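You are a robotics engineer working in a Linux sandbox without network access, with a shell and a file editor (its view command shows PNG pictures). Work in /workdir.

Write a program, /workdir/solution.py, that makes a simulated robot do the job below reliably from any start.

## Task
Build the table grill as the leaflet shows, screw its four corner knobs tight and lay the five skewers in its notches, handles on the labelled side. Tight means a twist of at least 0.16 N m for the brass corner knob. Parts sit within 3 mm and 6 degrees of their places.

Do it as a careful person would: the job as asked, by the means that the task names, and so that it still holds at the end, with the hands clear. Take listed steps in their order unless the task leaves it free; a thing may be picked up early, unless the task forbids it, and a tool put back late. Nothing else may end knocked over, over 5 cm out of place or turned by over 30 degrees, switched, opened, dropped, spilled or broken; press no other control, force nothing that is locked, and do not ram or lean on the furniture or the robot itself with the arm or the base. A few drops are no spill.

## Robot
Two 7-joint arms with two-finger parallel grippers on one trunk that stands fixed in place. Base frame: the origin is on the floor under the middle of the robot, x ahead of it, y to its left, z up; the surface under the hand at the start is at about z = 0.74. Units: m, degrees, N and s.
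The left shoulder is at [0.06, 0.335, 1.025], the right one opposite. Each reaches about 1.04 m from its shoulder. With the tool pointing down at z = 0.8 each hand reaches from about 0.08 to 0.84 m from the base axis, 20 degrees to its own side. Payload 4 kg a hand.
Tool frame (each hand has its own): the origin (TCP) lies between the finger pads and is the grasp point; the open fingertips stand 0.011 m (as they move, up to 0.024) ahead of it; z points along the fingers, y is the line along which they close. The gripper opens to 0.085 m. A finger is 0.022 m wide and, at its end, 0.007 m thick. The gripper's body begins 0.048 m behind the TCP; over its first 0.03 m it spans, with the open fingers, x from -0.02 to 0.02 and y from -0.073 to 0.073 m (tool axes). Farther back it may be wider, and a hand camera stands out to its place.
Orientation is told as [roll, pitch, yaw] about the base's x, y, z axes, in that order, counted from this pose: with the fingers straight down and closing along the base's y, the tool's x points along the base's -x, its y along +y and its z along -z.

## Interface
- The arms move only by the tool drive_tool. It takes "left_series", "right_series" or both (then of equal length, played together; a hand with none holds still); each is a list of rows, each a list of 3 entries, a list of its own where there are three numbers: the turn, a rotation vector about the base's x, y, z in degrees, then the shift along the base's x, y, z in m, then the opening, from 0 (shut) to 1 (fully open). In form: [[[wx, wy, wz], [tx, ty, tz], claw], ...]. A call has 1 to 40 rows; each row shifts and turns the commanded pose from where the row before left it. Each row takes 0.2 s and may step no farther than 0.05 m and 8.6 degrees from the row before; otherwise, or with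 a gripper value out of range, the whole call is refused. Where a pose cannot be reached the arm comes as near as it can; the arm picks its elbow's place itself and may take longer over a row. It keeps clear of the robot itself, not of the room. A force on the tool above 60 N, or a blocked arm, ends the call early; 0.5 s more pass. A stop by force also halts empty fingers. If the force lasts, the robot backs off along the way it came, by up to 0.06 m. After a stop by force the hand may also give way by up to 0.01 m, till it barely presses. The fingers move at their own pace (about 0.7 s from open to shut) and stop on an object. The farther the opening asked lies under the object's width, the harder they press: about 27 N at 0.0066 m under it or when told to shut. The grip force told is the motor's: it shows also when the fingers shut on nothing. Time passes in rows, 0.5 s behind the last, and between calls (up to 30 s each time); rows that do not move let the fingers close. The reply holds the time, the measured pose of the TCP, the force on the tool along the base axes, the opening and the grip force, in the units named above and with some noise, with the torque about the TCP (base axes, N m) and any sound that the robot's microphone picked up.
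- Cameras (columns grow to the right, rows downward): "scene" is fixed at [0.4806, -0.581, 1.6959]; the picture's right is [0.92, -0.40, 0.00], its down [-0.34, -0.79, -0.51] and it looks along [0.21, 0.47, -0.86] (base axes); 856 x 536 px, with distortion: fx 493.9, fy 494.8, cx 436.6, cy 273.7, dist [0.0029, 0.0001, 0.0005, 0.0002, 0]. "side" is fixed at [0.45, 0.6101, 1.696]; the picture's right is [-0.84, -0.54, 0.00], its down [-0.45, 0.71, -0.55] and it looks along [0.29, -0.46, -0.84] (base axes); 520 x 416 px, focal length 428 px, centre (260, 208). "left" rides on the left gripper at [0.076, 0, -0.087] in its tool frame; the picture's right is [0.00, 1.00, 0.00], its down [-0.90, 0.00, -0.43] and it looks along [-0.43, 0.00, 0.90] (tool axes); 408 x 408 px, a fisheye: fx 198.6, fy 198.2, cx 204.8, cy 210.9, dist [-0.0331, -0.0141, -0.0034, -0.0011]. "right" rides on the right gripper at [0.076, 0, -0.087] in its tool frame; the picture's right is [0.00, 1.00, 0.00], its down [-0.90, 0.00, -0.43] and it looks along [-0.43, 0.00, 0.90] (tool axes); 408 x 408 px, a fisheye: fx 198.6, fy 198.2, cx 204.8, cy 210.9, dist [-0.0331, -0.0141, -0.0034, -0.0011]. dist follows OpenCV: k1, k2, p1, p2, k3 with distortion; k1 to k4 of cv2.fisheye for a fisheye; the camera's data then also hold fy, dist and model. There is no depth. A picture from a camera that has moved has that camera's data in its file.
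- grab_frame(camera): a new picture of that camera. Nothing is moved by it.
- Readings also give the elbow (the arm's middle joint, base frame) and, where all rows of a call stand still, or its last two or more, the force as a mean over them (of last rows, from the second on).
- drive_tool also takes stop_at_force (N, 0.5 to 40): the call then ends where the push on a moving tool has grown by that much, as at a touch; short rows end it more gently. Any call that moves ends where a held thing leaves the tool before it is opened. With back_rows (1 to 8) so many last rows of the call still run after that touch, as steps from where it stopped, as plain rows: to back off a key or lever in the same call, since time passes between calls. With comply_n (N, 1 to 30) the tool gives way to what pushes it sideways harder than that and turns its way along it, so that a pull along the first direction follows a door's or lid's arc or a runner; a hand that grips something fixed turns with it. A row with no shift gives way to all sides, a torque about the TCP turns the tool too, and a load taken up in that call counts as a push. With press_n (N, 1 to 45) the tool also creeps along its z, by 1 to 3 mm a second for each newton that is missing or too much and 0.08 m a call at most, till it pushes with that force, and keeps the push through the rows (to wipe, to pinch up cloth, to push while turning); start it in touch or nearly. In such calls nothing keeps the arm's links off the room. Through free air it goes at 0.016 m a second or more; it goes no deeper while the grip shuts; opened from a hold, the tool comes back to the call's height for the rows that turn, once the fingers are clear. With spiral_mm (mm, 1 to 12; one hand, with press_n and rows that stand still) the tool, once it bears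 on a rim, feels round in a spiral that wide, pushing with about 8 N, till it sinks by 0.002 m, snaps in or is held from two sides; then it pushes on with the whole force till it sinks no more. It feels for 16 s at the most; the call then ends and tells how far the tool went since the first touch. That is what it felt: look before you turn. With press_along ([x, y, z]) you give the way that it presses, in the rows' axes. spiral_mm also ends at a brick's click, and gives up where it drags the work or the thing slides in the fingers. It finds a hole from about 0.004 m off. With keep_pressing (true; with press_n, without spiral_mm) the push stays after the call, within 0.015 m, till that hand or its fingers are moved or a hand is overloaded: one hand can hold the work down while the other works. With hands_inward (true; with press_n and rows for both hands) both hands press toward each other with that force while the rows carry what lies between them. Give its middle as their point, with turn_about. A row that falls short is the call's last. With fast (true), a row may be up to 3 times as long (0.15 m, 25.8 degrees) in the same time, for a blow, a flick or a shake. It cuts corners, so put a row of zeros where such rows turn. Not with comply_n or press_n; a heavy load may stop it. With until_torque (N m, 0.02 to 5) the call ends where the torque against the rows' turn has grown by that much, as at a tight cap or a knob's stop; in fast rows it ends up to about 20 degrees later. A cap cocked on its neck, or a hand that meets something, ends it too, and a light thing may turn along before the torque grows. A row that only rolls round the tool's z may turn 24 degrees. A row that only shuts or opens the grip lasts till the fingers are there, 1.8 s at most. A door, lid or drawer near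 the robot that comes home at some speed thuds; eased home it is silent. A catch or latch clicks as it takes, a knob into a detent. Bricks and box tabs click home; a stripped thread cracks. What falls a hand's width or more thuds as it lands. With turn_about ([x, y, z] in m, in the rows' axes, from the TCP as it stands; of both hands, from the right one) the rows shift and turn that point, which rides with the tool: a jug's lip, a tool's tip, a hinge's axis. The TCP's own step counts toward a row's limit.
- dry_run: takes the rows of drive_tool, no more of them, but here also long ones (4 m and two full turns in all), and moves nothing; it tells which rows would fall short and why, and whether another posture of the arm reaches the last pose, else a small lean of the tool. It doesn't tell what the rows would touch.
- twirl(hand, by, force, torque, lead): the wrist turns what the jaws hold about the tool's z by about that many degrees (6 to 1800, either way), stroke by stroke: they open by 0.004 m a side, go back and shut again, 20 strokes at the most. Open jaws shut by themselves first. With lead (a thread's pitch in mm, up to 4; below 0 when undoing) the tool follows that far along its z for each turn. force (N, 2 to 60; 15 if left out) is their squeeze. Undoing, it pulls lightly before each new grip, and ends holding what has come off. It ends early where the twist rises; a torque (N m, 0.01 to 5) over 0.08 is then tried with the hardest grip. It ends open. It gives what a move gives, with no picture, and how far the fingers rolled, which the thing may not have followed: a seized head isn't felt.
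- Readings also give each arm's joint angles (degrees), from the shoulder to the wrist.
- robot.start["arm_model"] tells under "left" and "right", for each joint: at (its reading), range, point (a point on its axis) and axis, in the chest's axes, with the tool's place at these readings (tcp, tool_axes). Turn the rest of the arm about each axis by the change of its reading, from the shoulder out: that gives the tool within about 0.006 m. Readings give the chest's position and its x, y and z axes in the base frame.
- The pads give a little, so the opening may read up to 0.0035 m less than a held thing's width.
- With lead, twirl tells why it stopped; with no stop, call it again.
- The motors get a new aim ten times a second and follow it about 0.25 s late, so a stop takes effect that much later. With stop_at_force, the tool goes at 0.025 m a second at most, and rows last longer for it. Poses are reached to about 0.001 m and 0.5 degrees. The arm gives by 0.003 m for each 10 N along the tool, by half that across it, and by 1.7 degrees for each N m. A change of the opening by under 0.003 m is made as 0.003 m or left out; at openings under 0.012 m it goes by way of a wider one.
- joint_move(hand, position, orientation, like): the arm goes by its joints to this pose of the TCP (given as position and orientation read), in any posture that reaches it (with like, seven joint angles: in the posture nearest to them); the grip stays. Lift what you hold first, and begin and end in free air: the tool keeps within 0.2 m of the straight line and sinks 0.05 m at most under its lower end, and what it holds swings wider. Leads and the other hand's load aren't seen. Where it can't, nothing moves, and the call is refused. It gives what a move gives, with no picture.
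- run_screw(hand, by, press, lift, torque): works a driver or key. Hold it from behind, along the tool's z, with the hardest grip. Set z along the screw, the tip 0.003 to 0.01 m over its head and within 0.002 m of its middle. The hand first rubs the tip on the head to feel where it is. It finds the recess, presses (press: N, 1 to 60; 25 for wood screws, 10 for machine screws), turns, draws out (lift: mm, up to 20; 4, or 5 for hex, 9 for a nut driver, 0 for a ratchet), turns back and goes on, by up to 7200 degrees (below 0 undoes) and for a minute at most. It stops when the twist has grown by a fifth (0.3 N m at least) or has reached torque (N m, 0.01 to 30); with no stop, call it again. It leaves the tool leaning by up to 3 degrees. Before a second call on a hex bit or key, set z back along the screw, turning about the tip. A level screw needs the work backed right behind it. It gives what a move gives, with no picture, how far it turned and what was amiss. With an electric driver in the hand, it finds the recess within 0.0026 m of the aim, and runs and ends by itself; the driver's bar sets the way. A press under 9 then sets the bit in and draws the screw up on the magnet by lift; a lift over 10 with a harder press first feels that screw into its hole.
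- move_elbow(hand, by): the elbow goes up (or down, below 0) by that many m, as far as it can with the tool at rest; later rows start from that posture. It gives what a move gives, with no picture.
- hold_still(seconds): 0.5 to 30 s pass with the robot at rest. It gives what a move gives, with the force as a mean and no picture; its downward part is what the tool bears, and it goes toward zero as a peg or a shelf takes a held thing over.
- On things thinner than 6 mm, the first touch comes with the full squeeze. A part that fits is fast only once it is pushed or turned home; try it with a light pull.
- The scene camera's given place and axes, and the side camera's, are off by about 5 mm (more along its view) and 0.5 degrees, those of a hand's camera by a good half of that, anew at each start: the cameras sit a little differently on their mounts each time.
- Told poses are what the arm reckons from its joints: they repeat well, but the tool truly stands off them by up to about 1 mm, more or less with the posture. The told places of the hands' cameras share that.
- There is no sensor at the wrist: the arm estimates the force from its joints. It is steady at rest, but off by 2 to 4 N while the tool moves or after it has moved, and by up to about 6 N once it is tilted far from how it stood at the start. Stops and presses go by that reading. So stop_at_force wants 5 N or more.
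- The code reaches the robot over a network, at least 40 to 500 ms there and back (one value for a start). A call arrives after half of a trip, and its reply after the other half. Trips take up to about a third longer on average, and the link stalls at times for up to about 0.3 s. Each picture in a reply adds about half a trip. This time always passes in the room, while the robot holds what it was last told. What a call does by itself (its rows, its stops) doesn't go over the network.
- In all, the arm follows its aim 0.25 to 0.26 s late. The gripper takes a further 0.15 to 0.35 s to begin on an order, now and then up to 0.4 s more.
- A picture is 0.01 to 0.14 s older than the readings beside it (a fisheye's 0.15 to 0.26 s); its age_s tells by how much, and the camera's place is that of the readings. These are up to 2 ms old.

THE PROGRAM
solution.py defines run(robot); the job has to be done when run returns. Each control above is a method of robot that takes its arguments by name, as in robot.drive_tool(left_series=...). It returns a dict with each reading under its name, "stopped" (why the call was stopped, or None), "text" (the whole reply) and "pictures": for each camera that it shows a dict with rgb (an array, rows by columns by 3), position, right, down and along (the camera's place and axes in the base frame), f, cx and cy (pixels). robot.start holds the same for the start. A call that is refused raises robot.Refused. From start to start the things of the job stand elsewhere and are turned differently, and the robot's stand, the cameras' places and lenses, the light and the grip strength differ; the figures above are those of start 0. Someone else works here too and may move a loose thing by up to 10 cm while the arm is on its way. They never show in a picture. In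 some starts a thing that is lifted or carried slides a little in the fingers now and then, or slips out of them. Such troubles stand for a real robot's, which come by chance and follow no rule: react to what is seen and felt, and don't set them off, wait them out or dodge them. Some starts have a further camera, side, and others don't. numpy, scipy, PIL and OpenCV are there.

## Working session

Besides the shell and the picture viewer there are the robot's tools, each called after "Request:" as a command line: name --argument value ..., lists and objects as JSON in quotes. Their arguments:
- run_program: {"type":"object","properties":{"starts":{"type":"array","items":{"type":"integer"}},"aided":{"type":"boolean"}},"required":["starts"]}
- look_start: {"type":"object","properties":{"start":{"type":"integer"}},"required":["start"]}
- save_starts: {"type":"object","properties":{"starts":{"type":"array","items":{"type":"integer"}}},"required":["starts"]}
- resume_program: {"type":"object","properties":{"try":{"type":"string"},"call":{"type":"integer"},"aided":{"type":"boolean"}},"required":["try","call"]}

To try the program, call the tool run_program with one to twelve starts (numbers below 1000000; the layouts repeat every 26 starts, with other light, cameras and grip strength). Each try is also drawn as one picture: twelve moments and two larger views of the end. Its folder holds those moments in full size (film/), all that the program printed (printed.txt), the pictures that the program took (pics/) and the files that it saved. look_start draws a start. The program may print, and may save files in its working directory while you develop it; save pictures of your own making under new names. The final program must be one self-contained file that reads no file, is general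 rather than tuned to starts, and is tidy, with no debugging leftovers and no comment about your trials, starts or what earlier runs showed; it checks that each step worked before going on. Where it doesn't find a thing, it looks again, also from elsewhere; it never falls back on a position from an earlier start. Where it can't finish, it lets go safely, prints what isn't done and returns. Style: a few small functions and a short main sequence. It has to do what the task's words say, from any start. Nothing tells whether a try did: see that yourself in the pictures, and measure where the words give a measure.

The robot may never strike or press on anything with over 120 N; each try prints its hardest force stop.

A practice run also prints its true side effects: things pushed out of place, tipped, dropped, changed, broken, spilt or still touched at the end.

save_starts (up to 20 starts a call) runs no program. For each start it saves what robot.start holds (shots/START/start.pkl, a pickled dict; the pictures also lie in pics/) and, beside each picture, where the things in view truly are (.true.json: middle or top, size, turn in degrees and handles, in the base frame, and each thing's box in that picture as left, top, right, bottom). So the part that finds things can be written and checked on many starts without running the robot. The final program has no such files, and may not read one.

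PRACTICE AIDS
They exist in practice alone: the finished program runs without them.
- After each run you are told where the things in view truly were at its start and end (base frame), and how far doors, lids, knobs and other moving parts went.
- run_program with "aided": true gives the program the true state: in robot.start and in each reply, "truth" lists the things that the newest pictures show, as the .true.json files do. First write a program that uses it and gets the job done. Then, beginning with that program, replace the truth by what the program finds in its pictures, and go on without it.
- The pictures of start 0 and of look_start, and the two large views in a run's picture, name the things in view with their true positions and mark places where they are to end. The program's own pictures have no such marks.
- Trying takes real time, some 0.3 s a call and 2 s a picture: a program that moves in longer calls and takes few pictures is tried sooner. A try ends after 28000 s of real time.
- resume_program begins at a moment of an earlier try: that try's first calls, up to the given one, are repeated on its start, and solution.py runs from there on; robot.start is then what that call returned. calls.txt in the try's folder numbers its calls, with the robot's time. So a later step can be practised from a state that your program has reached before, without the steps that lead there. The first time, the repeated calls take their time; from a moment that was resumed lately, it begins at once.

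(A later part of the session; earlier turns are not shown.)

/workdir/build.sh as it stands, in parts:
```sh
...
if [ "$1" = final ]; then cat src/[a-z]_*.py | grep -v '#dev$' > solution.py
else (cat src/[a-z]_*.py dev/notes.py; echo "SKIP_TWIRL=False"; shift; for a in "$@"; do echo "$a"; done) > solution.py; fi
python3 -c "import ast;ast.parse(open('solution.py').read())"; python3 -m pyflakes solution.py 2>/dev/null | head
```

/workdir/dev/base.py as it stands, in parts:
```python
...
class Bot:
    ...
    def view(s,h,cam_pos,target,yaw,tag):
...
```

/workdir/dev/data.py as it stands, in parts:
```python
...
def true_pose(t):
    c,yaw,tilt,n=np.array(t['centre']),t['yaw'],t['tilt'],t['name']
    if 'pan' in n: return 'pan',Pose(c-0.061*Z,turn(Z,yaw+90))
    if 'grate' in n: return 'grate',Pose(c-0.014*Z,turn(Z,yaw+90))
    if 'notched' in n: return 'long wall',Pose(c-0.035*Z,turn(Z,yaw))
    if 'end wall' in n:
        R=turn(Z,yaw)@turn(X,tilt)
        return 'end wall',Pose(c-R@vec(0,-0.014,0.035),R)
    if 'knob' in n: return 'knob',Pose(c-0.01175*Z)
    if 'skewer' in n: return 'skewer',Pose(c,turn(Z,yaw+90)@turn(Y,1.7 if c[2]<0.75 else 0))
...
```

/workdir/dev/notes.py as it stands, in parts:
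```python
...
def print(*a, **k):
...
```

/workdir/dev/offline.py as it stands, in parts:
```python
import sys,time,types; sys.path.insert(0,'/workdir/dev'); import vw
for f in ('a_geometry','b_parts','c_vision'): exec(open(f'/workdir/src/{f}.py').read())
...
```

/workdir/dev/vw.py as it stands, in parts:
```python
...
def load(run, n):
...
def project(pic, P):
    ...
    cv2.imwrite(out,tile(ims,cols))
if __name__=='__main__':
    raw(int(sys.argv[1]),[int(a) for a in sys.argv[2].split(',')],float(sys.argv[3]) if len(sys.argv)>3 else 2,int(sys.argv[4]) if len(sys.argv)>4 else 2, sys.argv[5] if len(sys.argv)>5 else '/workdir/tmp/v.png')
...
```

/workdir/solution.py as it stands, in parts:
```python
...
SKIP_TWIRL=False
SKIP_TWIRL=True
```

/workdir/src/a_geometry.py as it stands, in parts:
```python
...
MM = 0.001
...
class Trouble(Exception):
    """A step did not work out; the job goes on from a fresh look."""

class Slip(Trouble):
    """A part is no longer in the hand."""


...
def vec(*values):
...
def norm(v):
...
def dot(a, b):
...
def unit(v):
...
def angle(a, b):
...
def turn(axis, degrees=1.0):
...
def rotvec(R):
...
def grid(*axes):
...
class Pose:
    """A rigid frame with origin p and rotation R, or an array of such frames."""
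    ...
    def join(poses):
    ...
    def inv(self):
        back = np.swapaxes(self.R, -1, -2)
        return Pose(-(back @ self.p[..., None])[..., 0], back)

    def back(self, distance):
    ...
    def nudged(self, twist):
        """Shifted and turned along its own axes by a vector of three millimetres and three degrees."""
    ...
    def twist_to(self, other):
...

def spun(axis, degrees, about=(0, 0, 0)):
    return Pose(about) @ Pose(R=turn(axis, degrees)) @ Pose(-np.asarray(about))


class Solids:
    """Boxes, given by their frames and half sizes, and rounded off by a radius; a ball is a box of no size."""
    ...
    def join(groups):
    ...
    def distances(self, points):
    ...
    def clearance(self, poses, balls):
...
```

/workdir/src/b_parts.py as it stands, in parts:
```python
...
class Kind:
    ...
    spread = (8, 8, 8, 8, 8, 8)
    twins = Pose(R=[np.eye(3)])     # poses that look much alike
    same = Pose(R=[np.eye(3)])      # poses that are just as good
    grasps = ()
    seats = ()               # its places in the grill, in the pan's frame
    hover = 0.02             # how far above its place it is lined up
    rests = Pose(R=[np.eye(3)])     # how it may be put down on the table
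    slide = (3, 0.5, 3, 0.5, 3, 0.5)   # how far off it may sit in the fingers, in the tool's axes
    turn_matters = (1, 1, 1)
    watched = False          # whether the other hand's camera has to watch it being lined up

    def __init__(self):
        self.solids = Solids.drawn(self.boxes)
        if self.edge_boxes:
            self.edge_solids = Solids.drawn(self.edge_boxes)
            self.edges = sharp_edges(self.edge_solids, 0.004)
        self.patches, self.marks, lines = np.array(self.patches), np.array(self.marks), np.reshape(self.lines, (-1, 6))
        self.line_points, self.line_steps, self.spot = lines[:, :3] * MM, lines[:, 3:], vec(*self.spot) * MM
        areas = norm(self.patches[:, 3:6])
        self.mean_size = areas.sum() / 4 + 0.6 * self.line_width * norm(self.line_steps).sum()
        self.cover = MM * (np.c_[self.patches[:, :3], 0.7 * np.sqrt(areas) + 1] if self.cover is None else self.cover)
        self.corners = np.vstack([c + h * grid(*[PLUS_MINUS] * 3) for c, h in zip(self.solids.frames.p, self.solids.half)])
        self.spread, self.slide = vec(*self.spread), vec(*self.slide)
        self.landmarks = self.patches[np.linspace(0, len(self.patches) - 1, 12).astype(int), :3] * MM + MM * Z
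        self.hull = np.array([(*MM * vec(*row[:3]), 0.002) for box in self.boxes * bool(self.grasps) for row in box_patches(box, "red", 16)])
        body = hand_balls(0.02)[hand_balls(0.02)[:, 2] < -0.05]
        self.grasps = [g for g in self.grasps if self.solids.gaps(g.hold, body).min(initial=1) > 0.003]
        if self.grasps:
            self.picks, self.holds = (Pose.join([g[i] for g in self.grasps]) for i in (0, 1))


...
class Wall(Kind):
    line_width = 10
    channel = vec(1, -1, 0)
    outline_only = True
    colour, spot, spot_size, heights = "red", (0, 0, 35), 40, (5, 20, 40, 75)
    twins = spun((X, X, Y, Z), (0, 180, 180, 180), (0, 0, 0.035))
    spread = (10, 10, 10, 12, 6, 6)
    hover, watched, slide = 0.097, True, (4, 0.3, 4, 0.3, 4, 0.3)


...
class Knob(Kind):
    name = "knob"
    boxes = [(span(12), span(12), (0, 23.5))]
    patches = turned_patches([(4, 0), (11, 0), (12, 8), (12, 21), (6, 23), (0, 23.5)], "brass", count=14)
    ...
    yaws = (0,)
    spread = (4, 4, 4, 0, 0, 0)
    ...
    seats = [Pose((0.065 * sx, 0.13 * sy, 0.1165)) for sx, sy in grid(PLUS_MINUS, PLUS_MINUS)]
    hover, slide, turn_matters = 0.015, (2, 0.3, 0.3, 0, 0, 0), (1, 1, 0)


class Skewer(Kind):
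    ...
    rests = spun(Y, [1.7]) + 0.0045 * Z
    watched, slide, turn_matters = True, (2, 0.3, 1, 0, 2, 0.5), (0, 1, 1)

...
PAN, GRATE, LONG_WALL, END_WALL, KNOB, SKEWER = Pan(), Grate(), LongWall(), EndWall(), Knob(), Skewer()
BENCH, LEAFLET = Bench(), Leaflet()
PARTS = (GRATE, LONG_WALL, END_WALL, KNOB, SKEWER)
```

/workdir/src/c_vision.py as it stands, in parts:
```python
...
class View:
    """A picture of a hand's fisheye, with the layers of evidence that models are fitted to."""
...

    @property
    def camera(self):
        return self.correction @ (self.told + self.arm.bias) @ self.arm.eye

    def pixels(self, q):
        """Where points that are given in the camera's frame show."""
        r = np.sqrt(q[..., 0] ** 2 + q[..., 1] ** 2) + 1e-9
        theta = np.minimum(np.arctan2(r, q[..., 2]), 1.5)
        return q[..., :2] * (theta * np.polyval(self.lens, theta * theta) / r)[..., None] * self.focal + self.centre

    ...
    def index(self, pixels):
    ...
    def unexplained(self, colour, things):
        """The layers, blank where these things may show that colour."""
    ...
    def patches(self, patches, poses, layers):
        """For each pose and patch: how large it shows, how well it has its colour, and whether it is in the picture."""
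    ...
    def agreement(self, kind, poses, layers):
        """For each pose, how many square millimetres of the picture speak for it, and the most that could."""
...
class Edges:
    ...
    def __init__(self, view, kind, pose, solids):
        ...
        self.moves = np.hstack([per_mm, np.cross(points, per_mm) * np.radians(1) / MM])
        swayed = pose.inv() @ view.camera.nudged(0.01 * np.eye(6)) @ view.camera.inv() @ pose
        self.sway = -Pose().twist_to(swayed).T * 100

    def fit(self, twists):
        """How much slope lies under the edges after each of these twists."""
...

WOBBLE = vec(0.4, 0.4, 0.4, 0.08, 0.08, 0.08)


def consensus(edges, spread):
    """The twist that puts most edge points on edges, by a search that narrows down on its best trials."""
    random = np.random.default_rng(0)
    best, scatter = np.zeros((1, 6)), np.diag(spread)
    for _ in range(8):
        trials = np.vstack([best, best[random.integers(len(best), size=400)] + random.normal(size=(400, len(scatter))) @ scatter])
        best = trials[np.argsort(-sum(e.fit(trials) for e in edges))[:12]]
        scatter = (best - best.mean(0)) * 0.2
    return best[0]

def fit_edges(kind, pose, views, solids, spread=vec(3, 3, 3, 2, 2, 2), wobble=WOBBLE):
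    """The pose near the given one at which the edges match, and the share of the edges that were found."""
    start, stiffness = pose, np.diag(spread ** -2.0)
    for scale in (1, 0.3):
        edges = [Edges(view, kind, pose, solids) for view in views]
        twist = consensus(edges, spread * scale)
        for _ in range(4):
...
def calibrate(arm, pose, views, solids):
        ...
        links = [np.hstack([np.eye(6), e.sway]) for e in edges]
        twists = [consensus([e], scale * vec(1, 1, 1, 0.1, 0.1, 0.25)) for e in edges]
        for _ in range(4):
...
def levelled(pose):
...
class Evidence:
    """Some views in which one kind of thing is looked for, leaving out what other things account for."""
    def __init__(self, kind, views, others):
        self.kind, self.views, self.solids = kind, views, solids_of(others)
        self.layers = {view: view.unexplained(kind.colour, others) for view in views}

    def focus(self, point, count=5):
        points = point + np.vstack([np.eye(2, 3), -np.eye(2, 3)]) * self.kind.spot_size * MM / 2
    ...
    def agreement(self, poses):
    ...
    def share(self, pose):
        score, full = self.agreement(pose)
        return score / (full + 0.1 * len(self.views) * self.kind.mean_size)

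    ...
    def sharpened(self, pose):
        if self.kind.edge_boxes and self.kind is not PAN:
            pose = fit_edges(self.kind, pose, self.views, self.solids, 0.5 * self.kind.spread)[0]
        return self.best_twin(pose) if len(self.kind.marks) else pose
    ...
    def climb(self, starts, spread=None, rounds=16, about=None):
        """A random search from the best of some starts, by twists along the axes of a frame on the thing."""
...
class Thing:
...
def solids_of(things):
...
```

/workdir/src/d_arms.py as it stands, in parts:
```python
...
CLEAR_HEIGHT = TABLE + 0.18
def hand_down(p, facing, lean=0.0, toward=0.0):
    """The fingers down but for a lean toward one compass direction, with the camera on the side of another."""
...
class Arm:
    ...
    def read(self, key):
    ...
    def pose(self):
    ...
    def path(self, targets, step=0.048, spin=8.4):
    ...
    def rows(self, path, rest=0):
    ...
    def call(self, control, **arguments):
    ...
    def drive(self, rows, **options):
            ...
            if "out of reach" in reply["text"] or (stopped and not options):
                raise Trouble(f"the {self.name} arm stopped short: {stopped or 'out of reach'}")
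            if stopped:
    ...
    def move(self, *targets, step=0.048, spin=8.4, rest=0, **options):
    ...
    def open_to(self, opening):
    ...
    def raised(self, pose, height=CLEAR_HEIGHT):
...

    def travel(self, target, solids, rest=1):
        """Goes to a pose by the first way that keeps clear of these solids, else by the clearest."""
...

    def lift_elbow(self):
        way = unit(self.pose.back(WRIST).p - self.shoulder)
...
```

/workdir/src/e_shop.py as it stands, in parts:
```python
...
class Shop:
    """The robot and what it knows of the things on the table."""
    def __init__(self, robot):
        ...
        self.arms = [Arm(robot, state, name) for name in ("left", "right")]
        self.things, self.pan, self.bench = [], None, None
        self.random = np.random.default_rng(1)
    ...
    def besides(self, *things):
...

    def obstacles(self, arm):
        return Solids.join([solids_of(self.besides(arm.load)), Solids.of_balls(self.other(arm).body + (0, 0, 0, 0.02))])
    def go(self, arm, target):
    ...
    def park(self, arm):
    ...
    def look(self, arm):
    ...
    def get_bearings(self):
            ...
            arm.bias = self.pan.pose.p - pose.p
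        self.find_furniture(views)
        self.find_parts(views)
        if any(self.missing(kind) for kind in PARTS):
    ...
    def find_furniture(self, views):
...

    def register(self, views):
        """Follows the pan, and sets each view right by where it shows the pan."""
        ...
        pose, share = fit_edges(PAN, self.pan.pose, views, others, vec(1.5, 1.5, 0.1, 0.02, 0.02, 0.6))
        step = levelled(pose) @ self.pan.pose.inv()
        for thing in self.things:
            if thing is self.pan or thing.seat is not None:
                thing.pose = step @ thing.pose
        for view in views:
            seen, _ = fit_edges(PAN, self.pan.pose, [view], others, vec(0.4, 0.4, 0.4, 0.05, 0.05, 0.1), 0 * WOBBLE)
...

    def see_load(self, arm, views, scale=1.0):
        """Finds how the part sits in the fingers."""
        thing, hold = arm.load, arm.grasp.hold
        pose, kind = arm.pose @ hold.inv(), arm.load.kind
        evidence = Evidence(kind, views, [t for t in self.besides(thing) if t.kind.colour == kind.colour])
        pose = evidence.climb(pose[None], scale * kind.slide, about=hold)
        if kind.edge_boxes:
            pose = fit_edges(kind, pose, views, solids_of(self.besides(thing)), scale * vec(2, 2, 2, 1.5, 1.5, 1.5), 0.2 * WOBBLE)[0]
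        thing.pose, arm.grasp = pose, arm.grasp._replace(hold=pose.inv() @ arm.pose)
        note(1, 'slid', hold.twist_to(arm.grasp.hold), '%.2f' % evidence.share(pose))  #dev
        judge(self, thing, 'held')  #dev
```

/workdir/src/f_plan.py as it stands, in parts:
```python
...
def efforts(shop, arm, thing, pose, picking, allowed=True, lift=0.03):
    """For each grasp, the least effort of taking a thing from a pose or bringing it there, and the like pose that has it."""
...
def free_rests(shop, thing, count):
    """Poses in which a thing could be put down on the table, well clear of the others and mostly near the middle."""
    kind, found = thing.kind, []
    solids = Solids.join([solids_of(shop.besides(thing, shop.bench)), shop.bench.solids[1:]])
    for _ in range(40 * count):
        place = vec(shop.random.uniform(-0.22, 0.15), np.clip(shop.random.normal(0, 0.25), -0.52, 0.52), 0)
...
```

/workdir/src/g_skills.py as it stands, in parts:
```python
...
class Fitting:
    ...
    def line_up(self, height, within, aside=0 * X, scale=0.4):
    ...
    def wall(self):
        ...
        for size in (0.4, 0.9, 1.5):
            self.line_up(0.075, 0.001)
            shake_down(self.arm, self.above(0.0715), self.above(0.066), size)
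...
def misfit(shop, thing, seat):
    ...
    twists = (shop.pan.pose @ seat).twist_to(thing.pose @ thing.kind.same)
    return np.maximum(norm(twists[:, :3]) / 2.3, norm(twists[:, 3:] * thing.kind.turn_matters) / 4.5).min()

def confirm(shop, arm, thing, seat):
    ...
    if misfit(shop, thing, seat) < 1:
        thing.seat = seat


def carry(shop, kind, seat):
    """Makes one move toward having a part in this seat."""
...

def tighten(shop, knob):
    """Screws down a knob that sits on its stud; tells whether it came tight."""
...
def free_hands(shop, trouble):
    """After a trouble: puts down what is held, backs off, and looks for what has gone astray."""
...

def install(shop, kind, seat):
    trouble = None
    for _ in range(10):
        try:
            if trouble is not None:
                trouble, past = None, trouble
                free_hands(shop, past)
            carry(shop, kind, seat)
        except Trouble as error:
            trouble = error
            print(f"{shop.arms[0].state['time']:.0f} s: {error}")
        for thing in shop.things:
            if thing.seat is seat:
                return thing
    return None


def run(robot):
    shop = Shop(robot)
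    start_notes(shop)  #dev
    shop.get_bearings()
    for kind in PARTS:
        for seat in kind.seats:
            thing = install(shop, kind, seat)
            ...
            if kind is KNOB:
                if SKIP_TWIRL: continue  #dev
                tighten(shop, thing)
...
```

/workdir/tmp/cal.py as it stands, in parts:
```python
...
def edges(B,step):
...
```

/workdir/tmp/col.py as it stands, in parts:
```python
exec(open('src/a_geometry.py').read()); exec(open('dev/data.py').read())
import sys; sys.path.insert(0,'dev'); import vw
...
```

```bash
cd /workdir; cat dev/data.py; cat dev/vw.py | head -30; cat > dev/pk.py <<'EOF'
import sys,time,pickle,os,glob; sys.path.insert(0,'/workdir/dev'); import vw
for f in sorted(glob.glob('/workdir/src/[a-z]_*.py')): exec(compile(open(f).read(),f,'exec'))
DEBUG=os.environ.get('D')
np.set_printoptions(precision=1, suppress=True, linewidth=200)
def note(level,*a):
    if DEBUG: print('   ',*a)
def judge(*a,**k): pass
KINDS={k.name:k for k in (PAN,BENCH,LEAFLET,*PARTS)}
class FakeRobot: pass
def raw(run,n): return pickle.load(open('/workdir/runs/%s/p%03d.pkl'%(run,n),'rb'))
def shop_at(run,n):
    d=raw(run,n); r=FakeRobot(); r.start=d['state']; shop=Shop(r)
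    for a in shop.arms:
        p,R,a.bias,a.white=d['arms'][a.name]; a.eye=Pose(p,turn(rotvec(R)))
    for name,p,R,seated,held in d['things']:
        t=Thing(KINDS[name],Pose(p,turn(rotvec(R)))); t.seat=True if seated else None; t.held=held; shop.things.append(t)
        if name=='pan': shop.pan=t
        if name=='bench': shop.bench=t
    shop.truth=d['state'].get('truth')
    return shop
def view_at(run,n,shop=None):
    d=raw(run,n); s=shop_at(run,n); arm=s.arms[d['arm']=='right']; pic=dict(d['pic']); pic['rgb']=cv2.imdecode(pic['rgb'],1)
    v=View(pic,arm,d['others'])
    if shop is not None: v.arm=shop.arms[d['arm']=='right']
    v.truth=d['state'].get('truth'); v.tool=arm.pose
    return v
def draw(view,things,scale=2,colour=(0,255,0)):
    im=cv2.resize(np.ascontiguousarray(view.rgb[:,:,::-1]),None,fx=scale,fy=scale,interpolation=cv2.INTER_CUBIC)
    for k,p in things:
        q=k.patches[:,:3]*MM; P=np.vstack([k.edges[:,0],np.reshape(k.marks,(-1,7))[:,:3]*MM]) if k.edge_boxes else np.vstack([q[np.abs(dot(unit(k.patches[:,3:6]),unit(p.inv()@view.camera.p-q)))<0.3],k.line_points])
        for u in view.project(p@P): cv2.circle(im,tuple(((u+0.5)*scale-0.5).round().astype(int).tolist()),0,colour,-1)
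    return im
def sheet(ims,cols,path='/workdir/tmp/o.png'):
    ims=list(ims)+[ims[0]*0]*(-len(ims)%cols)
    cv2.imwrite(path,np.vstack([np.hstack(ims[i:i+cols]) for i in range(0,len(ims),cols)]))
TRUE = {'pan': ('pan', (0, 0, 0.061), 90), 'grate': ('grate', (0, 0, 0.014), 90), 'long wall': ('notched', (0, 0, 0.035), 0),
        'end wall': ('end wall', (0, -0.014, 0.035), 0), 'knob': ('knob', (0, 0, 0.01175), None), 'skewer': ('skewer', (0, 0, 0), 90)}
def err(kind,pose,truth):
    key,centre,dyaw=TRUE[kind.name]; c=pose@vec(*centre); near=[t for t in truth if key in t['name']]
    if not near: return np.full(5,np.nan)
    t=min(near,key=lambda t:norm(t['centre']-c)); yaw=np.degrees(np.arctan2(pose.x[1],pose.x[0]))
    return np.r_[(c-t['centre'])*1000, 0 if dyaw is None else (yaw-t['yaw']-dyaw+90)%180-90, angle(pose.z,Z)-t['tilt']]
if __name__=='__main__':
    run=sys.argv[1]; ims=[]
    for n in sys.argv[2:]:
        n=int(n); v=view_at(run,n); s=shop_at(run,n)
        im=draw(v,[(t.kind,t.pose) for t in s.things if t.kind not in (BENCH,)] if not os.environ.get('N') else [],float(os.environ.get('S',1.5)))
        cv2.putText(im,str(n),(5,20),0,0.7,(255,255,255),2); ims.append(im)
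    sheet(ims,min(len(ims),int(os.environ.get('C',3))))
EOF
python3 dev/pk.py 018_start4 24 25 43 110 111 114; python3 - <<'EOF'
import sys; sys.path.insert(0,'/workdir/dev')
from pk import *
for run,n in (('018_start0',30),('018_start0',31),('018_start4',20),('018_start4',21)):
    st=raw(run,n)['state']; print(run,n,{k:v for k,v in st.items() if 'left' in k and ('pos' in k or 'ori' in k or 'joint' in k or 'elbow' in k)})
EOF
```

```text
import pickle,glob,json
def shots(run):
    return [pickle.load(open(f,'rb')) for f in sorted(glob.glob(f'/workdir/runs/{run}/shot_*.pkl'))]
def true_pose(t):
    c,yaw,tilt,n=np.array(t['centre']),t['yaw'],t['tilt'],t['name']
    if 'pan' in n: return 'pan',Pose(c-0.061*Z,turn(Z,yaw+90))
    if 'grate' in n: return 'grate',Pose(c-0.014*Z,turn(Z,yaw+90))
    if 'notched' in n: return 'long wall',Pose(c-0.035*Z,turn(Z,yaw))
    if 'end wall' in n:
        R=turn(Z,yaw)@turn(X,tilt)
        return 'end wall',Pose(c-R@vec(0,-0.014,0.035),R)
    if 'knob' in n: return 'knob',Pose(c-0.01175*Z)
    if 'skewer' in n: return 'skewer',Pose(c,turn(Z,yaw+90)@turn(Y,1.7 if c[2]<0.75 else 0))
def truth_of(start):
    seen={}
    for c in ('scene','side','left','right'):
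        try: d=json.load(open(f'/workdir/shots/{start%26}/pics/000_{c}.true.json'))
        except FileNotFoundError: continue
        for t in d['things']: seen[(t['name'],tuple(t['centre']))]=t
    out=[true_pose(t) for t in seen.values()]
    if start%26==8: out.append(('pan',Pose((0.705,0.035,0.74))))
    return out
np.set_printoptions(precision=2,suppress=True,linewidth=200)
import pickle, glob, sys, numpy as np, cv2
def load(run, n):
    return pickle.load(open(glob.glob(f'/workdir/runs/{run:03d}*/shot_{n:03d}_*.pkl')[0],'rb'))
def project(pic, P):
    P=np.asarray(P,float); M=np.array([pic['right'],pic['down'],pic['along']],float)
    q=(P-pic['position'])@M.T
    r=np.hypot(q[...,0],q[...,1])+1e-12
    d=pic.get('dist',[0,0,0,0,0]); fy=pic.get('fy',pic['f'])
    if pic.get('model')=='fisheye':
        t=np.arctan2(r,q[...,2]); t2=t*t
        s=t*(1+t2*(d[0]+t2*(d[1]+t2*(d[2]+t2*d[3]))))/r
        x,y=q[...,0]*s,q[...,1]*s
    else:
        x,y=q[...,0]/q[...,2],q[...,1]/q[...,2]; r2=x*x+y*y
        k=1+r2*(d[0]+r2*(d[1]+r2*d[4]))
        x,y=x*k+2*d[2]*x*y+d[3]*(r2+2*x*x), y*k+d[2]*(r2+2*y*y)+2*d[3]*x*y
    return np.stack([pic['cx']+pic['f']*x,pic['cy']+fy*y],-1)
def plane(pic, c, u, v, w, h, res, grid=None):
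    """resample on plane through c, image right=u, image down=v"""
    a=(np.arange(int(w/res))-(int(w/res)-1)/2)*res; b=(np.arange(int(h/res))-(int(h/res)-1)/2)*res
    P=np.array(c)+a[None,:,None]*np.array(u,float)+b[:,None,None]*np.array(v,float)
    m=project(pic,P).astype(np.float32)
    im=cv2.remap(np.ascontiguousarray(pic['rgb'][:,:,::-1]),m[...,0],m[...,1],cv2.INTER_CUBIC)
    if grid:
        for k in range(-50,51):
            x=int(round(k*grid/res+(im.shape[1]-1)/2)); y=int(round(k*grid/res+(im.shape[0]-1)/2))
            col=(0,255,0) if k==0 else (255,255,0)
            for l in range(-50,51):
                yy=int(round(l*grid/res+(im.shape[0]-1)/2))
                cv2.circle(im,(x,yy),1,(0,255,0) if (k==0 or l==0) else (255,255,0),-1)
018_start0 30 {'left_position': [0.8929, 0.371, 0.8237], 'left_orientation': [0.5, 30.2, -160.1], 'left_joint angles': [5.0, 67.0, 14.1, 41.8, -3.4, 43.3, -20.6], 'left_elbow': [0.4469, 0.3022, 1.1882], "left joints allow a turn about the tool's z of": [210.0, -170.0]}
018_start0 31 {'left_position': [0.6985, 0.439, 0.8082], 'left_orientation': [-11.5, 28.2, -124.0], 'left_joint angles': [19.2, 59.8, 32.7, 68.6, 2.6, 51.4, -62.8], 'left_elbow': [0.407, 0.2162, 1.234], "left joints allow a turn about the tool's z of": [270.0, -140.0]}
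018_start4 20 {'left_position': [0.6094, 0.067, 0.9145], 'left_orientation': [39.4, -6.4, -102.1], 'left_joint angles': [22.8, 29.9, -7.5, 109.6, 84.4, 8.9, 170.7], 'left_elbow': [0.255, 0.2539, 1.3901], "left joints allow a turn about the tool's z of": [10.0, -360.0]}
018_start4 21 {'left_position': [0.6129, 0.4014, 0.8363], 'left_orientation': [10.0, -6.0, 30.4], 'left_joint angles': [-15.1, 48.1, -26.0, 79.9, 35.7, 60.9, 126.6], 'left_elbow': [0.3591, 0.4169, 1.3078], "left joints allow a turn about the tool's z of": [60.0, -360.0]}
```

View /workdir/tmp/o.png

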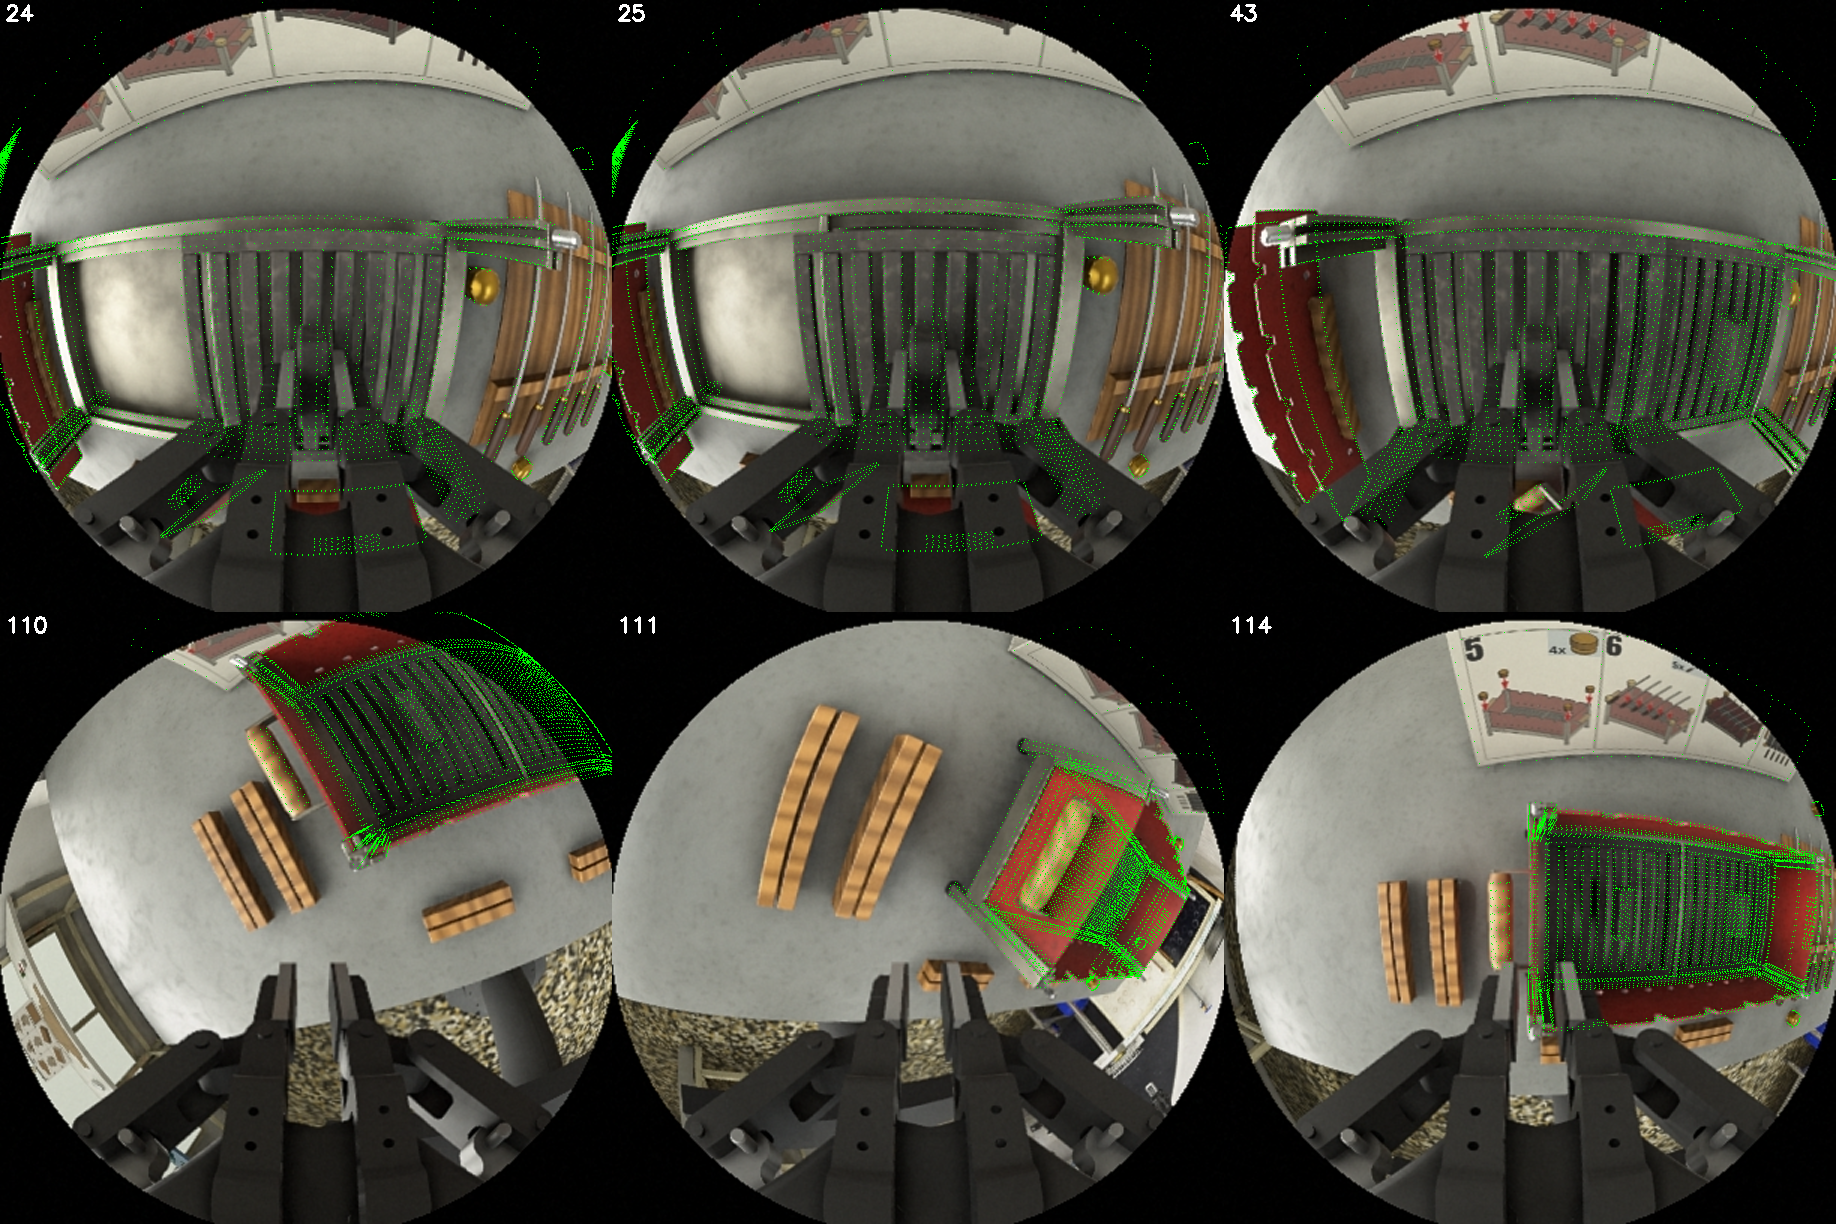

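```bash
cd /workdir; python3 - <<'EOF'
import re
def sub(f,a,b,c=1):
    s=open(f).read(); assert s.count(a)>=1,(f,a); open(f,'w').write(s.replace(a,b,c))
A,B,C,D,E,F,G=['src/'+n for n in ('a_geometry.py','b_parts.py','c_vision.py','d_arms.py','e_shop.py','f_plan.py','g_skills.py')]
sub(A,"back = np.swapaxes(self.R, -1, -2)\n","back = np.linalg.inv(self.R)\n")
sub(A,'''def spun(axis''','''def twists_about(frame):
    """The unit twists along a frame's axes, as twists along the axes in which the frame is given."""
    return Pose().twist_to(frame.nudged(0.01 * np.eye(6)) @ frame.inv()) * 100


def spun(axis''')
sub(C,'''        swayed = pose.inv() @ view.camera.nudged(0.01 * np.eye(6)) @ view.camera.inv() @ pose
        self.sway = -Pose().twist_to(swayed).T * 100
''','''        self.sway = -twists_about(pose.inv() @ view.camera).T
''')
sub(C,'''def consensus(edges, spread):''','''def consensus(edges, scatter, doubt=0.0):''')
sub(C,'''    best, scatter = np.zeros((1, 6)), np.diag(spread)
''','''    best, whiten = np.zeros((1, 6)), np.linalg.inv(scatter)
''')
sub(C,'''        best = trials[np.argsort(-sum(e.fit(trials) for e in edges))[:12]]
''','''        merit = sum(e.fit(trials) for e in edges) * (1 - doubt * norm(trials @ whiten) ** 2)
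        best = trials[np.argsort(-merit)[:12]]
''')
sub(C,'''def fit_edges(kind, pose, views, solids, spread=vec(3, 3, 3, 2, 2, 2), wobble=WOBBLE):''','''def fit_edges(kind, pose, views, solids, spread, wobble=WOBBLE, about=Pose()):''')
sub(C,'''    start, stiffness = pose, np.diag(spread ** -2.0)
''','''    start, scatter = pose, spread[:, None] * twists_about(about)
    stiffness = np.linalg.inv(scatter.T @ scatter)
''')
sub(C,"consensus(edges, spread * scale)","consensus(edges, scatter * scale, DOUBT)")
sub(C,"consensus([e], scale * vec(1, 1, 1, 0.1, 0.1, 0.25))","consensus([e], scale * np.diag((1, 1, 1, 0.1, 0.1, 0.25)))")
sub(C,"WOBBLE = vec(","DOUBT = 0.002\nWOBBLE = vec(")
EOF
cat > tmp/g1.py <<'EOF'
import sys; sys.path.insert(0,'/workdir/dev')
import pk; from pk import *
rng=np.random.default_rng(0)
cases=[('018_start4',n) for n in (24,25,26,27,29,43)]+[('018_start0',n) for n in (24,25,34,42,43,52)]
data=[]
for run,n in cases:
    s=shop_at(run,n); v=view_at(run,n,s); th=[t for t in s.things if t.held][0]
    pk.DOUBT=0.002; s.register([v])
    e=err(GRATE,th.pose,v.truth); p=th.pose+-e[:3]*MM
    others=solids_of(s.besides(th)); p,sh=fit_edges(GRATE,p,[v],others,vec(.7,.7,.7,3,3,1),0.2*WOBBLE,Pose(0.014*Z))
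    print(run,n,err(GRATE,p,v.truth),'%.2f'%sh); data.append((v,p,others))
for doubt in (0,0.002,0.005,0.01):
  pk.DOUBT=doubt
  for size in (0.7,3):
    out=[]
    for v,p,others in data:
        hold=p.inv()@v.tool
        for k in range(4):
            q=(p@hold).nudged(rng.normal(size=6)*vec(1,0.1,1,0.1,1,0.1)*size)@hold.inv()
            r,sh=fit_edges(GRATE,q,[v],others,vec(3,.5,3,.5,3,.5),0.2*WOBBLE,hold)
            out.append(norm(r@GRATE.corners-p@GRATE.corners).max()*1000)
    print(doubt,size,np.sort(out)[[12,24,36,40,42,44,45,46,47]])
EOF
time python3 tmp/g1.py
```

```text
018_start4 24 [-1.1 -0.5 -0.4  0.   1. ] 0.81
018_start4 25 [-0.4  0.  -0.4  0.3 -0.9] 0.75
018_start4 26 [-0.  -0.1 -0.4 -0.2 -1.1] 0.74
018_start4 27 [-0.8 -0.5 -0.2 -0.4 -0.1] 0.76
018_start4 29 [-0.7 -0.5 -0.4 -0.4 -0.9] 0.77
018_start4 43 [-0.1 -0.6 -0.1  0.1  0.3] 0.75
018_start0 24 [-1.4 -0.7 -0.9  0.4  0. ] 0.68
018_start0 25 [-1.4 -0.3 -0.2 -0.1  0.2] 0.69
018_start0 34 [ 0.6 -0.8 -0.6  0.2  0. ] 0.56
018_start0 42 [-0.4 -0.6  0.4 -0.2 -0.4] 0.58
018_start0 43 [-1.6 -0.4 -0.2  0.3  0.5] 0.64
018_start0 52 [-0.3 -0.9  0.6 -0.3 -0.3] 0.59
0 0.7 [0.1 0.2 0.3 0.3 0.3 0.5 0.7 0.7 6. ]
0 3 [0.2 0.3 0.4 0.8 1.1 5.7 6.  6.  8.6]
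0.002 0.7 [0.1 0.2 0.3 0.3 0.3 0.4 0.5 0.5 0.7]
0.002 3 [0.2 0.3 0.5 1.  6.  6.  8.6 8.6 8.7]
0.005 0.7 [0.1 0.2 0.3 0.3 0.3 0.3 0.4 0.5 0.9]
0.005 3 [0.2 0.3 0.8 5.4 6.  7.1 7.7 8.5 8.6]
0.01 0.7 [0.1 0.2 0.3 0.3 0.3 0.6 0.9 0.9 1.8]
0.01 3 [ 0.2  0.3  0.5  1.8  5.7  5.8  6.   6.5 10. ]
real	0m22.000s
user	0m43.042s
sys	0m0.088s
```

```bash
cd /workdir; grep -l "0.0618" dev/*.py; grep -n -B3 -A12 "0.0618" dev/e*.py | head -50; grep -n "def down" -A6 dev/motion.py; cat tmp/t.py | head -20
```

```text
dev/e9.py
dev/e9.py-7-    go(R,t); R.move(t+0.01*Z); R.move(t,step=0.004); rep(R,t,'down'); R.grip(0.03)
dev/e9.py-8-    top=lambda a:B@Pose(R=turn(X,a))@vec(0,0,0.07)
dev/e9.py-9-    R.move(*[t+(top(a)-top(12))-out*0.014*min(1,(a-12)/20) for a in np.arange(16,61,4.)]); rep(R,t,'arc'); R.move(R.aim+0.006*out,R.aim+0.006*out+0.06*Z); g.shot('right','parked'); print(near(g,'end wall',t.p))
dev/e9.py:10:    a=tool((px-0.0618,py+0.127,0.848),90); b=tool((px-0.0618,py-0.127,0.848),-90)
dev/e9.py-11-    L.claw=R.claw=0.04/OPEN
dev/e9.py-12-    L.move(L.aim+vec(0,-0.1,0.05)); go(L,a); go(R,b); both(g,{L:[a],R:[b]}); rep(L,a); rep(R,b)
dev/e9.py-13-    L.claw=R.claw=0; both(g,{L:[a],R:[b]}); both(g,{L:[a],R:[b]}); rep(L,a,'grip'); rep(R,b,'grip')
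dev/e9.py-14-    a,b=a+0.005*Z,b+0.005*Z; both(g,{L:[a],R:[b]}); rep(L,a,'lift'); rep(R,b,'lift')
dev/e9.py-15-    for d in (0.03,0.03,0.02,0.03):
dev/e9.py-16-        a,b=a-d*X,b-d*X; both(g,{L:[a],R:[b]},step=0.008); rep(L,a,'pull'); rep(R,b,'pull')
dev/e9.py-17-    a,b=a-0.005*Z,b-0.005*Z; both(g,{L:[a],R:[b]}); L.claw=R.claw=0.04/OPEN; both(g,{L:[a],R:[b]});both(g,{L:[a+0.08*Z],R:[b+0.08*Z]},step=0.04)
dev/e9.py-18-    g.shot('left','pulled'); print(g.truth('pan'))
dev/e9.py-19-    R.move(tool((0.45,-0.35,1.0),-150))
dev/e9.py-20-    W=Pose((0.72,0.195,0.743)); t=tool((0.72,0.195,0.813-0.02+0.004),180,20,0); t=t-0.024*t.R[:,2]
dev/e9.py-21-    L.claw=0.025/OPEN; go(L,t); L.move(t+0.03*Z+0.04*Y,rest=2); g.shot('left','lw'); L.move(t+0.03*Z); L.trim(t); L.grip(0); rep(L,t,'grip'); print('hold',(W.inv()@L.pose).p)
dev/e9.py-22-    L.move(t+0.03*Z,step=0.01); L.move(t+0.14*Z,rest=2); g.shot('left','lwheld'); print(g.truth('notched')); rep(L,t+0.14*Z)
import json,glob
for s in range(26):
    seen={}
    for c in ('scene','side','left','right'):
        try: d=json.load(open(f'shots/{s}/pics/000_{c}.true.json'))
        except: continue
        for t in d['things']:
            seen[(t['name'],tuple(t['centre']))]=t
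    print('---',s, len(seen))
    by={}
    for (n,c),t in sorted(seen.items()):
        by.setdefault(n,[]).append('(%d %d %d|%d %d)'%(c[0]*1000,c[1]*1000,c[2]*1000,t['yaw'],t['tilt']))
    for n in by: print('  ',n.split()[-2][:4],n.split()[-1],' '.join(by[n]))
```

```bash
cd /workdir; cat > tmp/ed.py <<'EOF'
def sub(f,a,b,c=1):
    s=open(f).read(); assert s.count(a)>=1,(f,a); open(f,'w').write(s.replace(a,b,c))
def between(f,a,b,new):
    s=open(f).read(); i=s.index(a); j=s.index(b,i+1) if b else len(s); open(f,'w').write(s[:i]+new+s[j:])
A,B,C,D,E,F,G=['/workdir/src/'+n for n in ('a_geometry.py','b_parts.py','c_vision.py','d_arms.py','e_shop.py','f_plan.py','g_skills.py')]
EOF
python3 - <<'EOF'
import sys; sys.path.insert(0,'/workdir/tmp')
from ed import *
sub(C,"DOUBT = 0.002\n","")
sub(C,"consensus(edges, scatter * scale, DOUBT)","consensus(edges, scatter * scale)")
sub(C,"def consensus(edges, scatter, doubt=0.0):","def consensus(edges, scatter):")
sub(C,"(1 - doubt * norm(trials @ whiten) ** 2)","(1 - 0.002 * norm(trials @ whiten) ** 2)")
sub(C,'''        self.layers = {view: view.unexplained(kind.colour, others) for view in views}
''','''        self.layers = {view: view.unexplained(kind.colour, others) for view in views}
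        self.rivals = solids_of([thing for thing in others if thing.kind is kind])
''')
sub(C,'''        score, full = self.agreement(pose)
''','''        """How much of what could speak for a pose does so; nothing where another of the kind has that place."""
        if self.rivals.distances(pose @ self.kind.spot).min() < 0:
            return 0.0
        score, full = self.agreement(pose)
''')
sub(C,"self.solids, 0.5 * self.kind.spread)[0]","self.solids, 0.5 * self.kind.spread, about=Pose(self.kind.spot))[0]")
# see_load
between(E,"    def see_load(",None,'''    def see_load(self, arm, views, scale=1.0):
        """Finds how the part sits in the fingers."""
        thing, hold = arm.load, arm.grasp.hold
        pose, kind = arm.pose @ hold.inv(), arm.load.kind
        if kind is not GRATE:
            evidence = Evidence(kind, views, [t for t in self.besides(thing) if t.kind.colour == kind.colour])
            pose = evidence.climb(pose[None], scale * kind.slide, about=hold)
        if kind.edge_boxes:
            pose = fit_edges(kind, pose, views, solids_of(self.besides(thing)), scale * kind.slide + 0.3, 0.2 * WOBBLE, hold)[0]
        thing.pose, arm.grasp = pose, arm.grasp._replace(hold=pose.inv() @ arm.pose)
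        note(1, 'slid', hold.twist_to(arm.grasp.hold), '%.2f' % Evidence(kind, views, []).share(pose))  #dev
        judge(self, thing, 'held')  #dev
''')
sub(E,'''        step = levelled(pose) @ self.pan.pose.inv()
        for thing in self.things:
            if thing is self.pan or thing.seat is not None:
                thing.pose = step @ thing.pose
''','''        self.place_pan(levelled(pose))
''')
sub(E,'''    def register(self''','''    def place_pan(self, pose):
        step = pose @ self.pan.pose.inv()
        for thing in self.grill:
            thing.pose = step @ thing.pose

    def register(self''')
sub(E,'''    def obstacles(self''','''    @property
    def grill(self):
        return [thing for thing in self.things if thing is self.pan or thing.seat is not None]

    def clutter(self, *things):
        """What stands on the table, but for these things."""
        return Solids.join([solids_of(self.besides(self.bench, *things)), self.bench.solids[1:]])

    def obstacles(self''')
sub(F,'''    kind, found = thing.kind, []
    solids = Solids.join([solids_of(shop.besides(thing, shop.bench)), shop.bench.solids[1:]])
''','''    kind, solids, found = thing.kind, shop.clutter(thing), []
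''')
sub(B,'''self.boxes * bool(self.grasps) for row''','''self.boxes * self.loose for row''')
open(F,'a').write('''

def plan_slide(shop, kind, seat):
    """Where to slide the pan so that a seat comes within reach; None if it is within reach, or if no slide helps."""
    start, clutter, part = shop.pan.pose, shop.clutter(*shop.grill), Thing(kind, seat)

    def effort(twist):
        if clutter.clearance(start.nudged(twist * np.c_[[0.5, 1]]), PAN.hull).min() < min(clutter.clearance([start], PAN.hull)[0], 0.004):
            return np.inf
        shop.place_pan(start.nudged(twist))
        least = min(efforts(shop, arm, part, shop.pan.pose @ seat, False, lift=kind.hover)[0].min() for arm in shop.arms)
        shop.place_pan(start)
        return least + norm(twist[:3]) / 40 + abs(twist[5]) / 12

    if effort(np.zeros(6)) < 5:
        return None
    costs = {tuple(twist): effort(twist) for twist in grid((0, -15, -30, -60, -90), [0], [0], [0], [0], range(-20, 21, 5))}
    best = min(costs, key=costs.get)
    note(0, 'slide', best, costs[best])  #dev
    return start.nudged(vec(*best)) if any(best) and np.isfinite(costs[best]) else None
''')
# travel
between(D,"    def travel(","    def lift_elbow",'''    def route(self, target, solids):
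        """The first way to a pose that keeps clear of these solids, else the clearest."""
        start, ways = self.pose, []
        hub = self.between(start, target, vec(0.5))[0]
        hub = self.raised(Pose((min(hub.p[0], 0.55), *hub.p[1:]), hub.R), CLEAR_HEIGHT + 0.05)
        up, down = self.raised(start), self.raised(target)
        for vias in ([], [up], [down], [up, down], [up, hub, down]):
            poses = self.path(vias + [target], 0.02, 8)
            gaps, gone = solids.clearance(poses, self.balls), np.cumsum(norm(np.diff(poses.p, axis=0, prepend=poses.p[:1])))
            wanted = np.minimum(np.minimum(gaps[0] + 0.15 * gone, gaps[-1] + 0.15 * (gone[-1] - gone)), 0.03)
            ways.append(((gaps - wanted).min() - 0.001 * len(ways), gaps[1:].min() - min(gaps[0], 0), vias))
            if (gaps - wanted).min() > -0.003:
                break
        slack, least, vias = max(ways, key=lambda way: way[0])
        note(2, 'travel', self.name, len(ways), len(vias), '%.3f %.3f' % (slack, least))  #dev
        if least < -0.003:
            raise Trouble(f"no clear way for the {self.name} arm")
        return vias + [target]

    def travel(self, target, solids):
        try:
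            self.move(*self.route(target, solids), rest=1)
        except Stuck:
            self.lift_elbow()
            self.move(*self.route(target, solids), step=0.02, spin=4, rest=1)
        self.lift_elbow()

''')
sub(D,'''                raise Trouble(f"the {self.name} arm stopped short''','''                note(0, 'stuck', self.name, stopped, self.read('position'), self.read('orientation'), self.read('joint angles'), self.read('force'), reply['text'][:500].replace('\\n', ' '))  #dev
                raise Stuck(f"the {self.name} arm stopped short''')
sub(A,'''class Slip(''','''class Stuck(Trouble):
    """An arm did not get where it was sent."""


class Slip(''')
# tolerances
sub(B,"    turn_matters = (1, 1, 1)\n","    tolerance = (2.5, 2.5, 2.2, 3, 3, 3)   # how far off its seat it may seem, in its own axes\n")
sub(B,"    hover, watched, slide = 0.097,","    tolerance = (10, 2.5, 2.2, 3, 2, 2)\n    hover, watched, slide = 0.097,")
sub(B,"hover, slide, turn_matters = 0.015, (2, 0.3, 0.3, 0, 0, 0), (1, 1, 0)","hover, slide, tolerance = 0.015, (2, 0.3, 0.3, 0, 0, 0), (2.5, 2.5, 2.5, 10, 10, 360)")
sub(B,"watched, slide, turn_matters = True, (2, 0.3, 1, 0, 2, 0.5), (0, 1, 1)","watched, slide, tolerance = True, (2, 0.3, 1, 0, 2, 0.5), (2.2, 2.5, 2.5, 360, 2, 2)")
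sub(G,"    return np.maximum(norm(twists[:, :3]) / 2.3, norm(twists[:, 3:] * thing.kind.turn_matters) / 4.5).min()","    return np.abs(twists / thing.kind.tolerance).max(1).min()")
sub(G,"        thing.seat = seat\n","        thing.seat, thing.pose = seat, shop.pan.pose @ seat\n")
sub(G,"self.line_up(0.075, 0.001)","self.line_up(0.075, 0.0016)")
sub(G,'''def tighten(''','''def slide_pan(shop, goal):
    """Slides the pan over the table with a hand on each of its near posts."""
    grips = {arm: hand_down((-0.0618, 0.127 * arm.side, 0.108), -90 * arm.side) for arm in shop.arms}
    shop.park(shop.arms[1])
    for arm, grip in grips.items():
        arm.opening = 0.04
        shop.go(arm, shop.pan.pose @ grip + 0.06 * Z)
    shop.register([shop.look(arm) for arm in shop.arms])
    for arm, grip in grips.items():
        if arm.move(shop.pan.pose @ grip, step=0.005, stop_at_force=8):
            raise Trouble("the fingers met something on the way to a post")
    for arm in shop.arms:
        arm.open_to(0)
    way = shop.pan.pose.nudged(np.linspace(0, 1, 30)[:, None] * shop.pan.pose.twist_to(goal))
    arm.call("drive_tool", **{f"{arm.name}_series": arm.rows(way @ grip, 1) for arm, grip in grips.items()})
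    left, right = (arm.pose @ grip.inv() for arm, grip in grips.items())
    shop.place_pan(levelled(left.nudged(left.twist_to(right) / 2)))
    for arm in shop.arms:
        arm.open_to(0.04)
        arm.move(arm.pose.back(0.06), step=0.015, rest=1)
    shop.register([shop.look(arm) for arm in shop.arms])


def tighten(''')
between(G,"def install(","def run(",'''def install(shop, kind, seat):
    trouble = None
    for _ in range(10):
        try:
            if trouble is not None:
                trouble, past = None, trouble
                free_hands(shop, past)
            goal = plan_slide(shop, kind, seat) if kind in (GRATE, LONG_WALL) else None
            if goal is None and kind is END_WALL and norm(shop.pan.pose.twist_to(shop.pan_home) * (1, 1, 1, 2, 2, 2)) > 15:
                goal = shop.pan_home
            if goal is not None:
                slide_pan(shop, goal)
            carry(shop, kind, seat)
        except Trouble as error:
            trouble = error
            print(f"{shop.arms[0].state['time']:.0f} s: {error}")
        for thing in shop.things:
            if thing.seat is seat:
                return thing
    return None


''')
sub(E,"        self.find_furniture(views)\n","        self.pan_home = self.pan.pose\n        self.find_furniture(views)\n")
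sub(E,"self.things, self.pan, self.bench = [], None, None","self.things, self.pan, self.pan_home, self.bench = [], None, None, None")
sub(G,"if SKIP_TWIRL: continue  #dev","if kind.seats.index(seat) not in TWIRL: continue  #dev")
EOF
sed -i 's/SKIP_TWIRL=False/TWIRL=range(4)/' build.sh; ./build.sh dev "TWIRL=[0]"
cat > tmp/p1.py <<'EOF'
import sys; sys.path.insert(0,'/workdir/dev')
import pk; from pk import *
pk.DEBUG=1
for dx,dy in ((0,0),(0.05,0),(0,-0.1),(0.05,0.1),(0.05,-0.1),(0,0.1)):
    s=shop_at('018_start4',46)
    for t in s.things: t.pose=t.pose+vec(dx,dy,0)
    t0=time.time(); print(dx,dy,plan_slide(s,LONG_WALL,LONG_WALL.seats[0]) is not None,time.time()-t0)
EOF
python3 tmp/p1.py
```

```text
0 0 False 0.01609325408935547
    slide (np.float64(0.0), np.float64(0.0), np.float64(0.0), np.float64(0.0), np.float64(0.0), np.float64(20.0)) 2.6036051622468954
0.05 0 True 0.46405982971191406
0 -0.1 False 0.025397300720214844
    slide (np.float64(0.0), np.float64(0.0), np.float64(0.0), np.float64(0.0), np.float64(0.0), np.float64(20.0)) 2.5860384788257607
0.05 0.1 True 0.4362325668334961
    slide (np.float64(-30.0), np.float64(0.0), np.float64(0.0), np.float64(0.0), np.float64(0.0), np.float64(-10.0)) 2.6328816292320174
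0.05 -0.1 True 0.4647238254547119
0 0.1 False 0.023799657821655273
```

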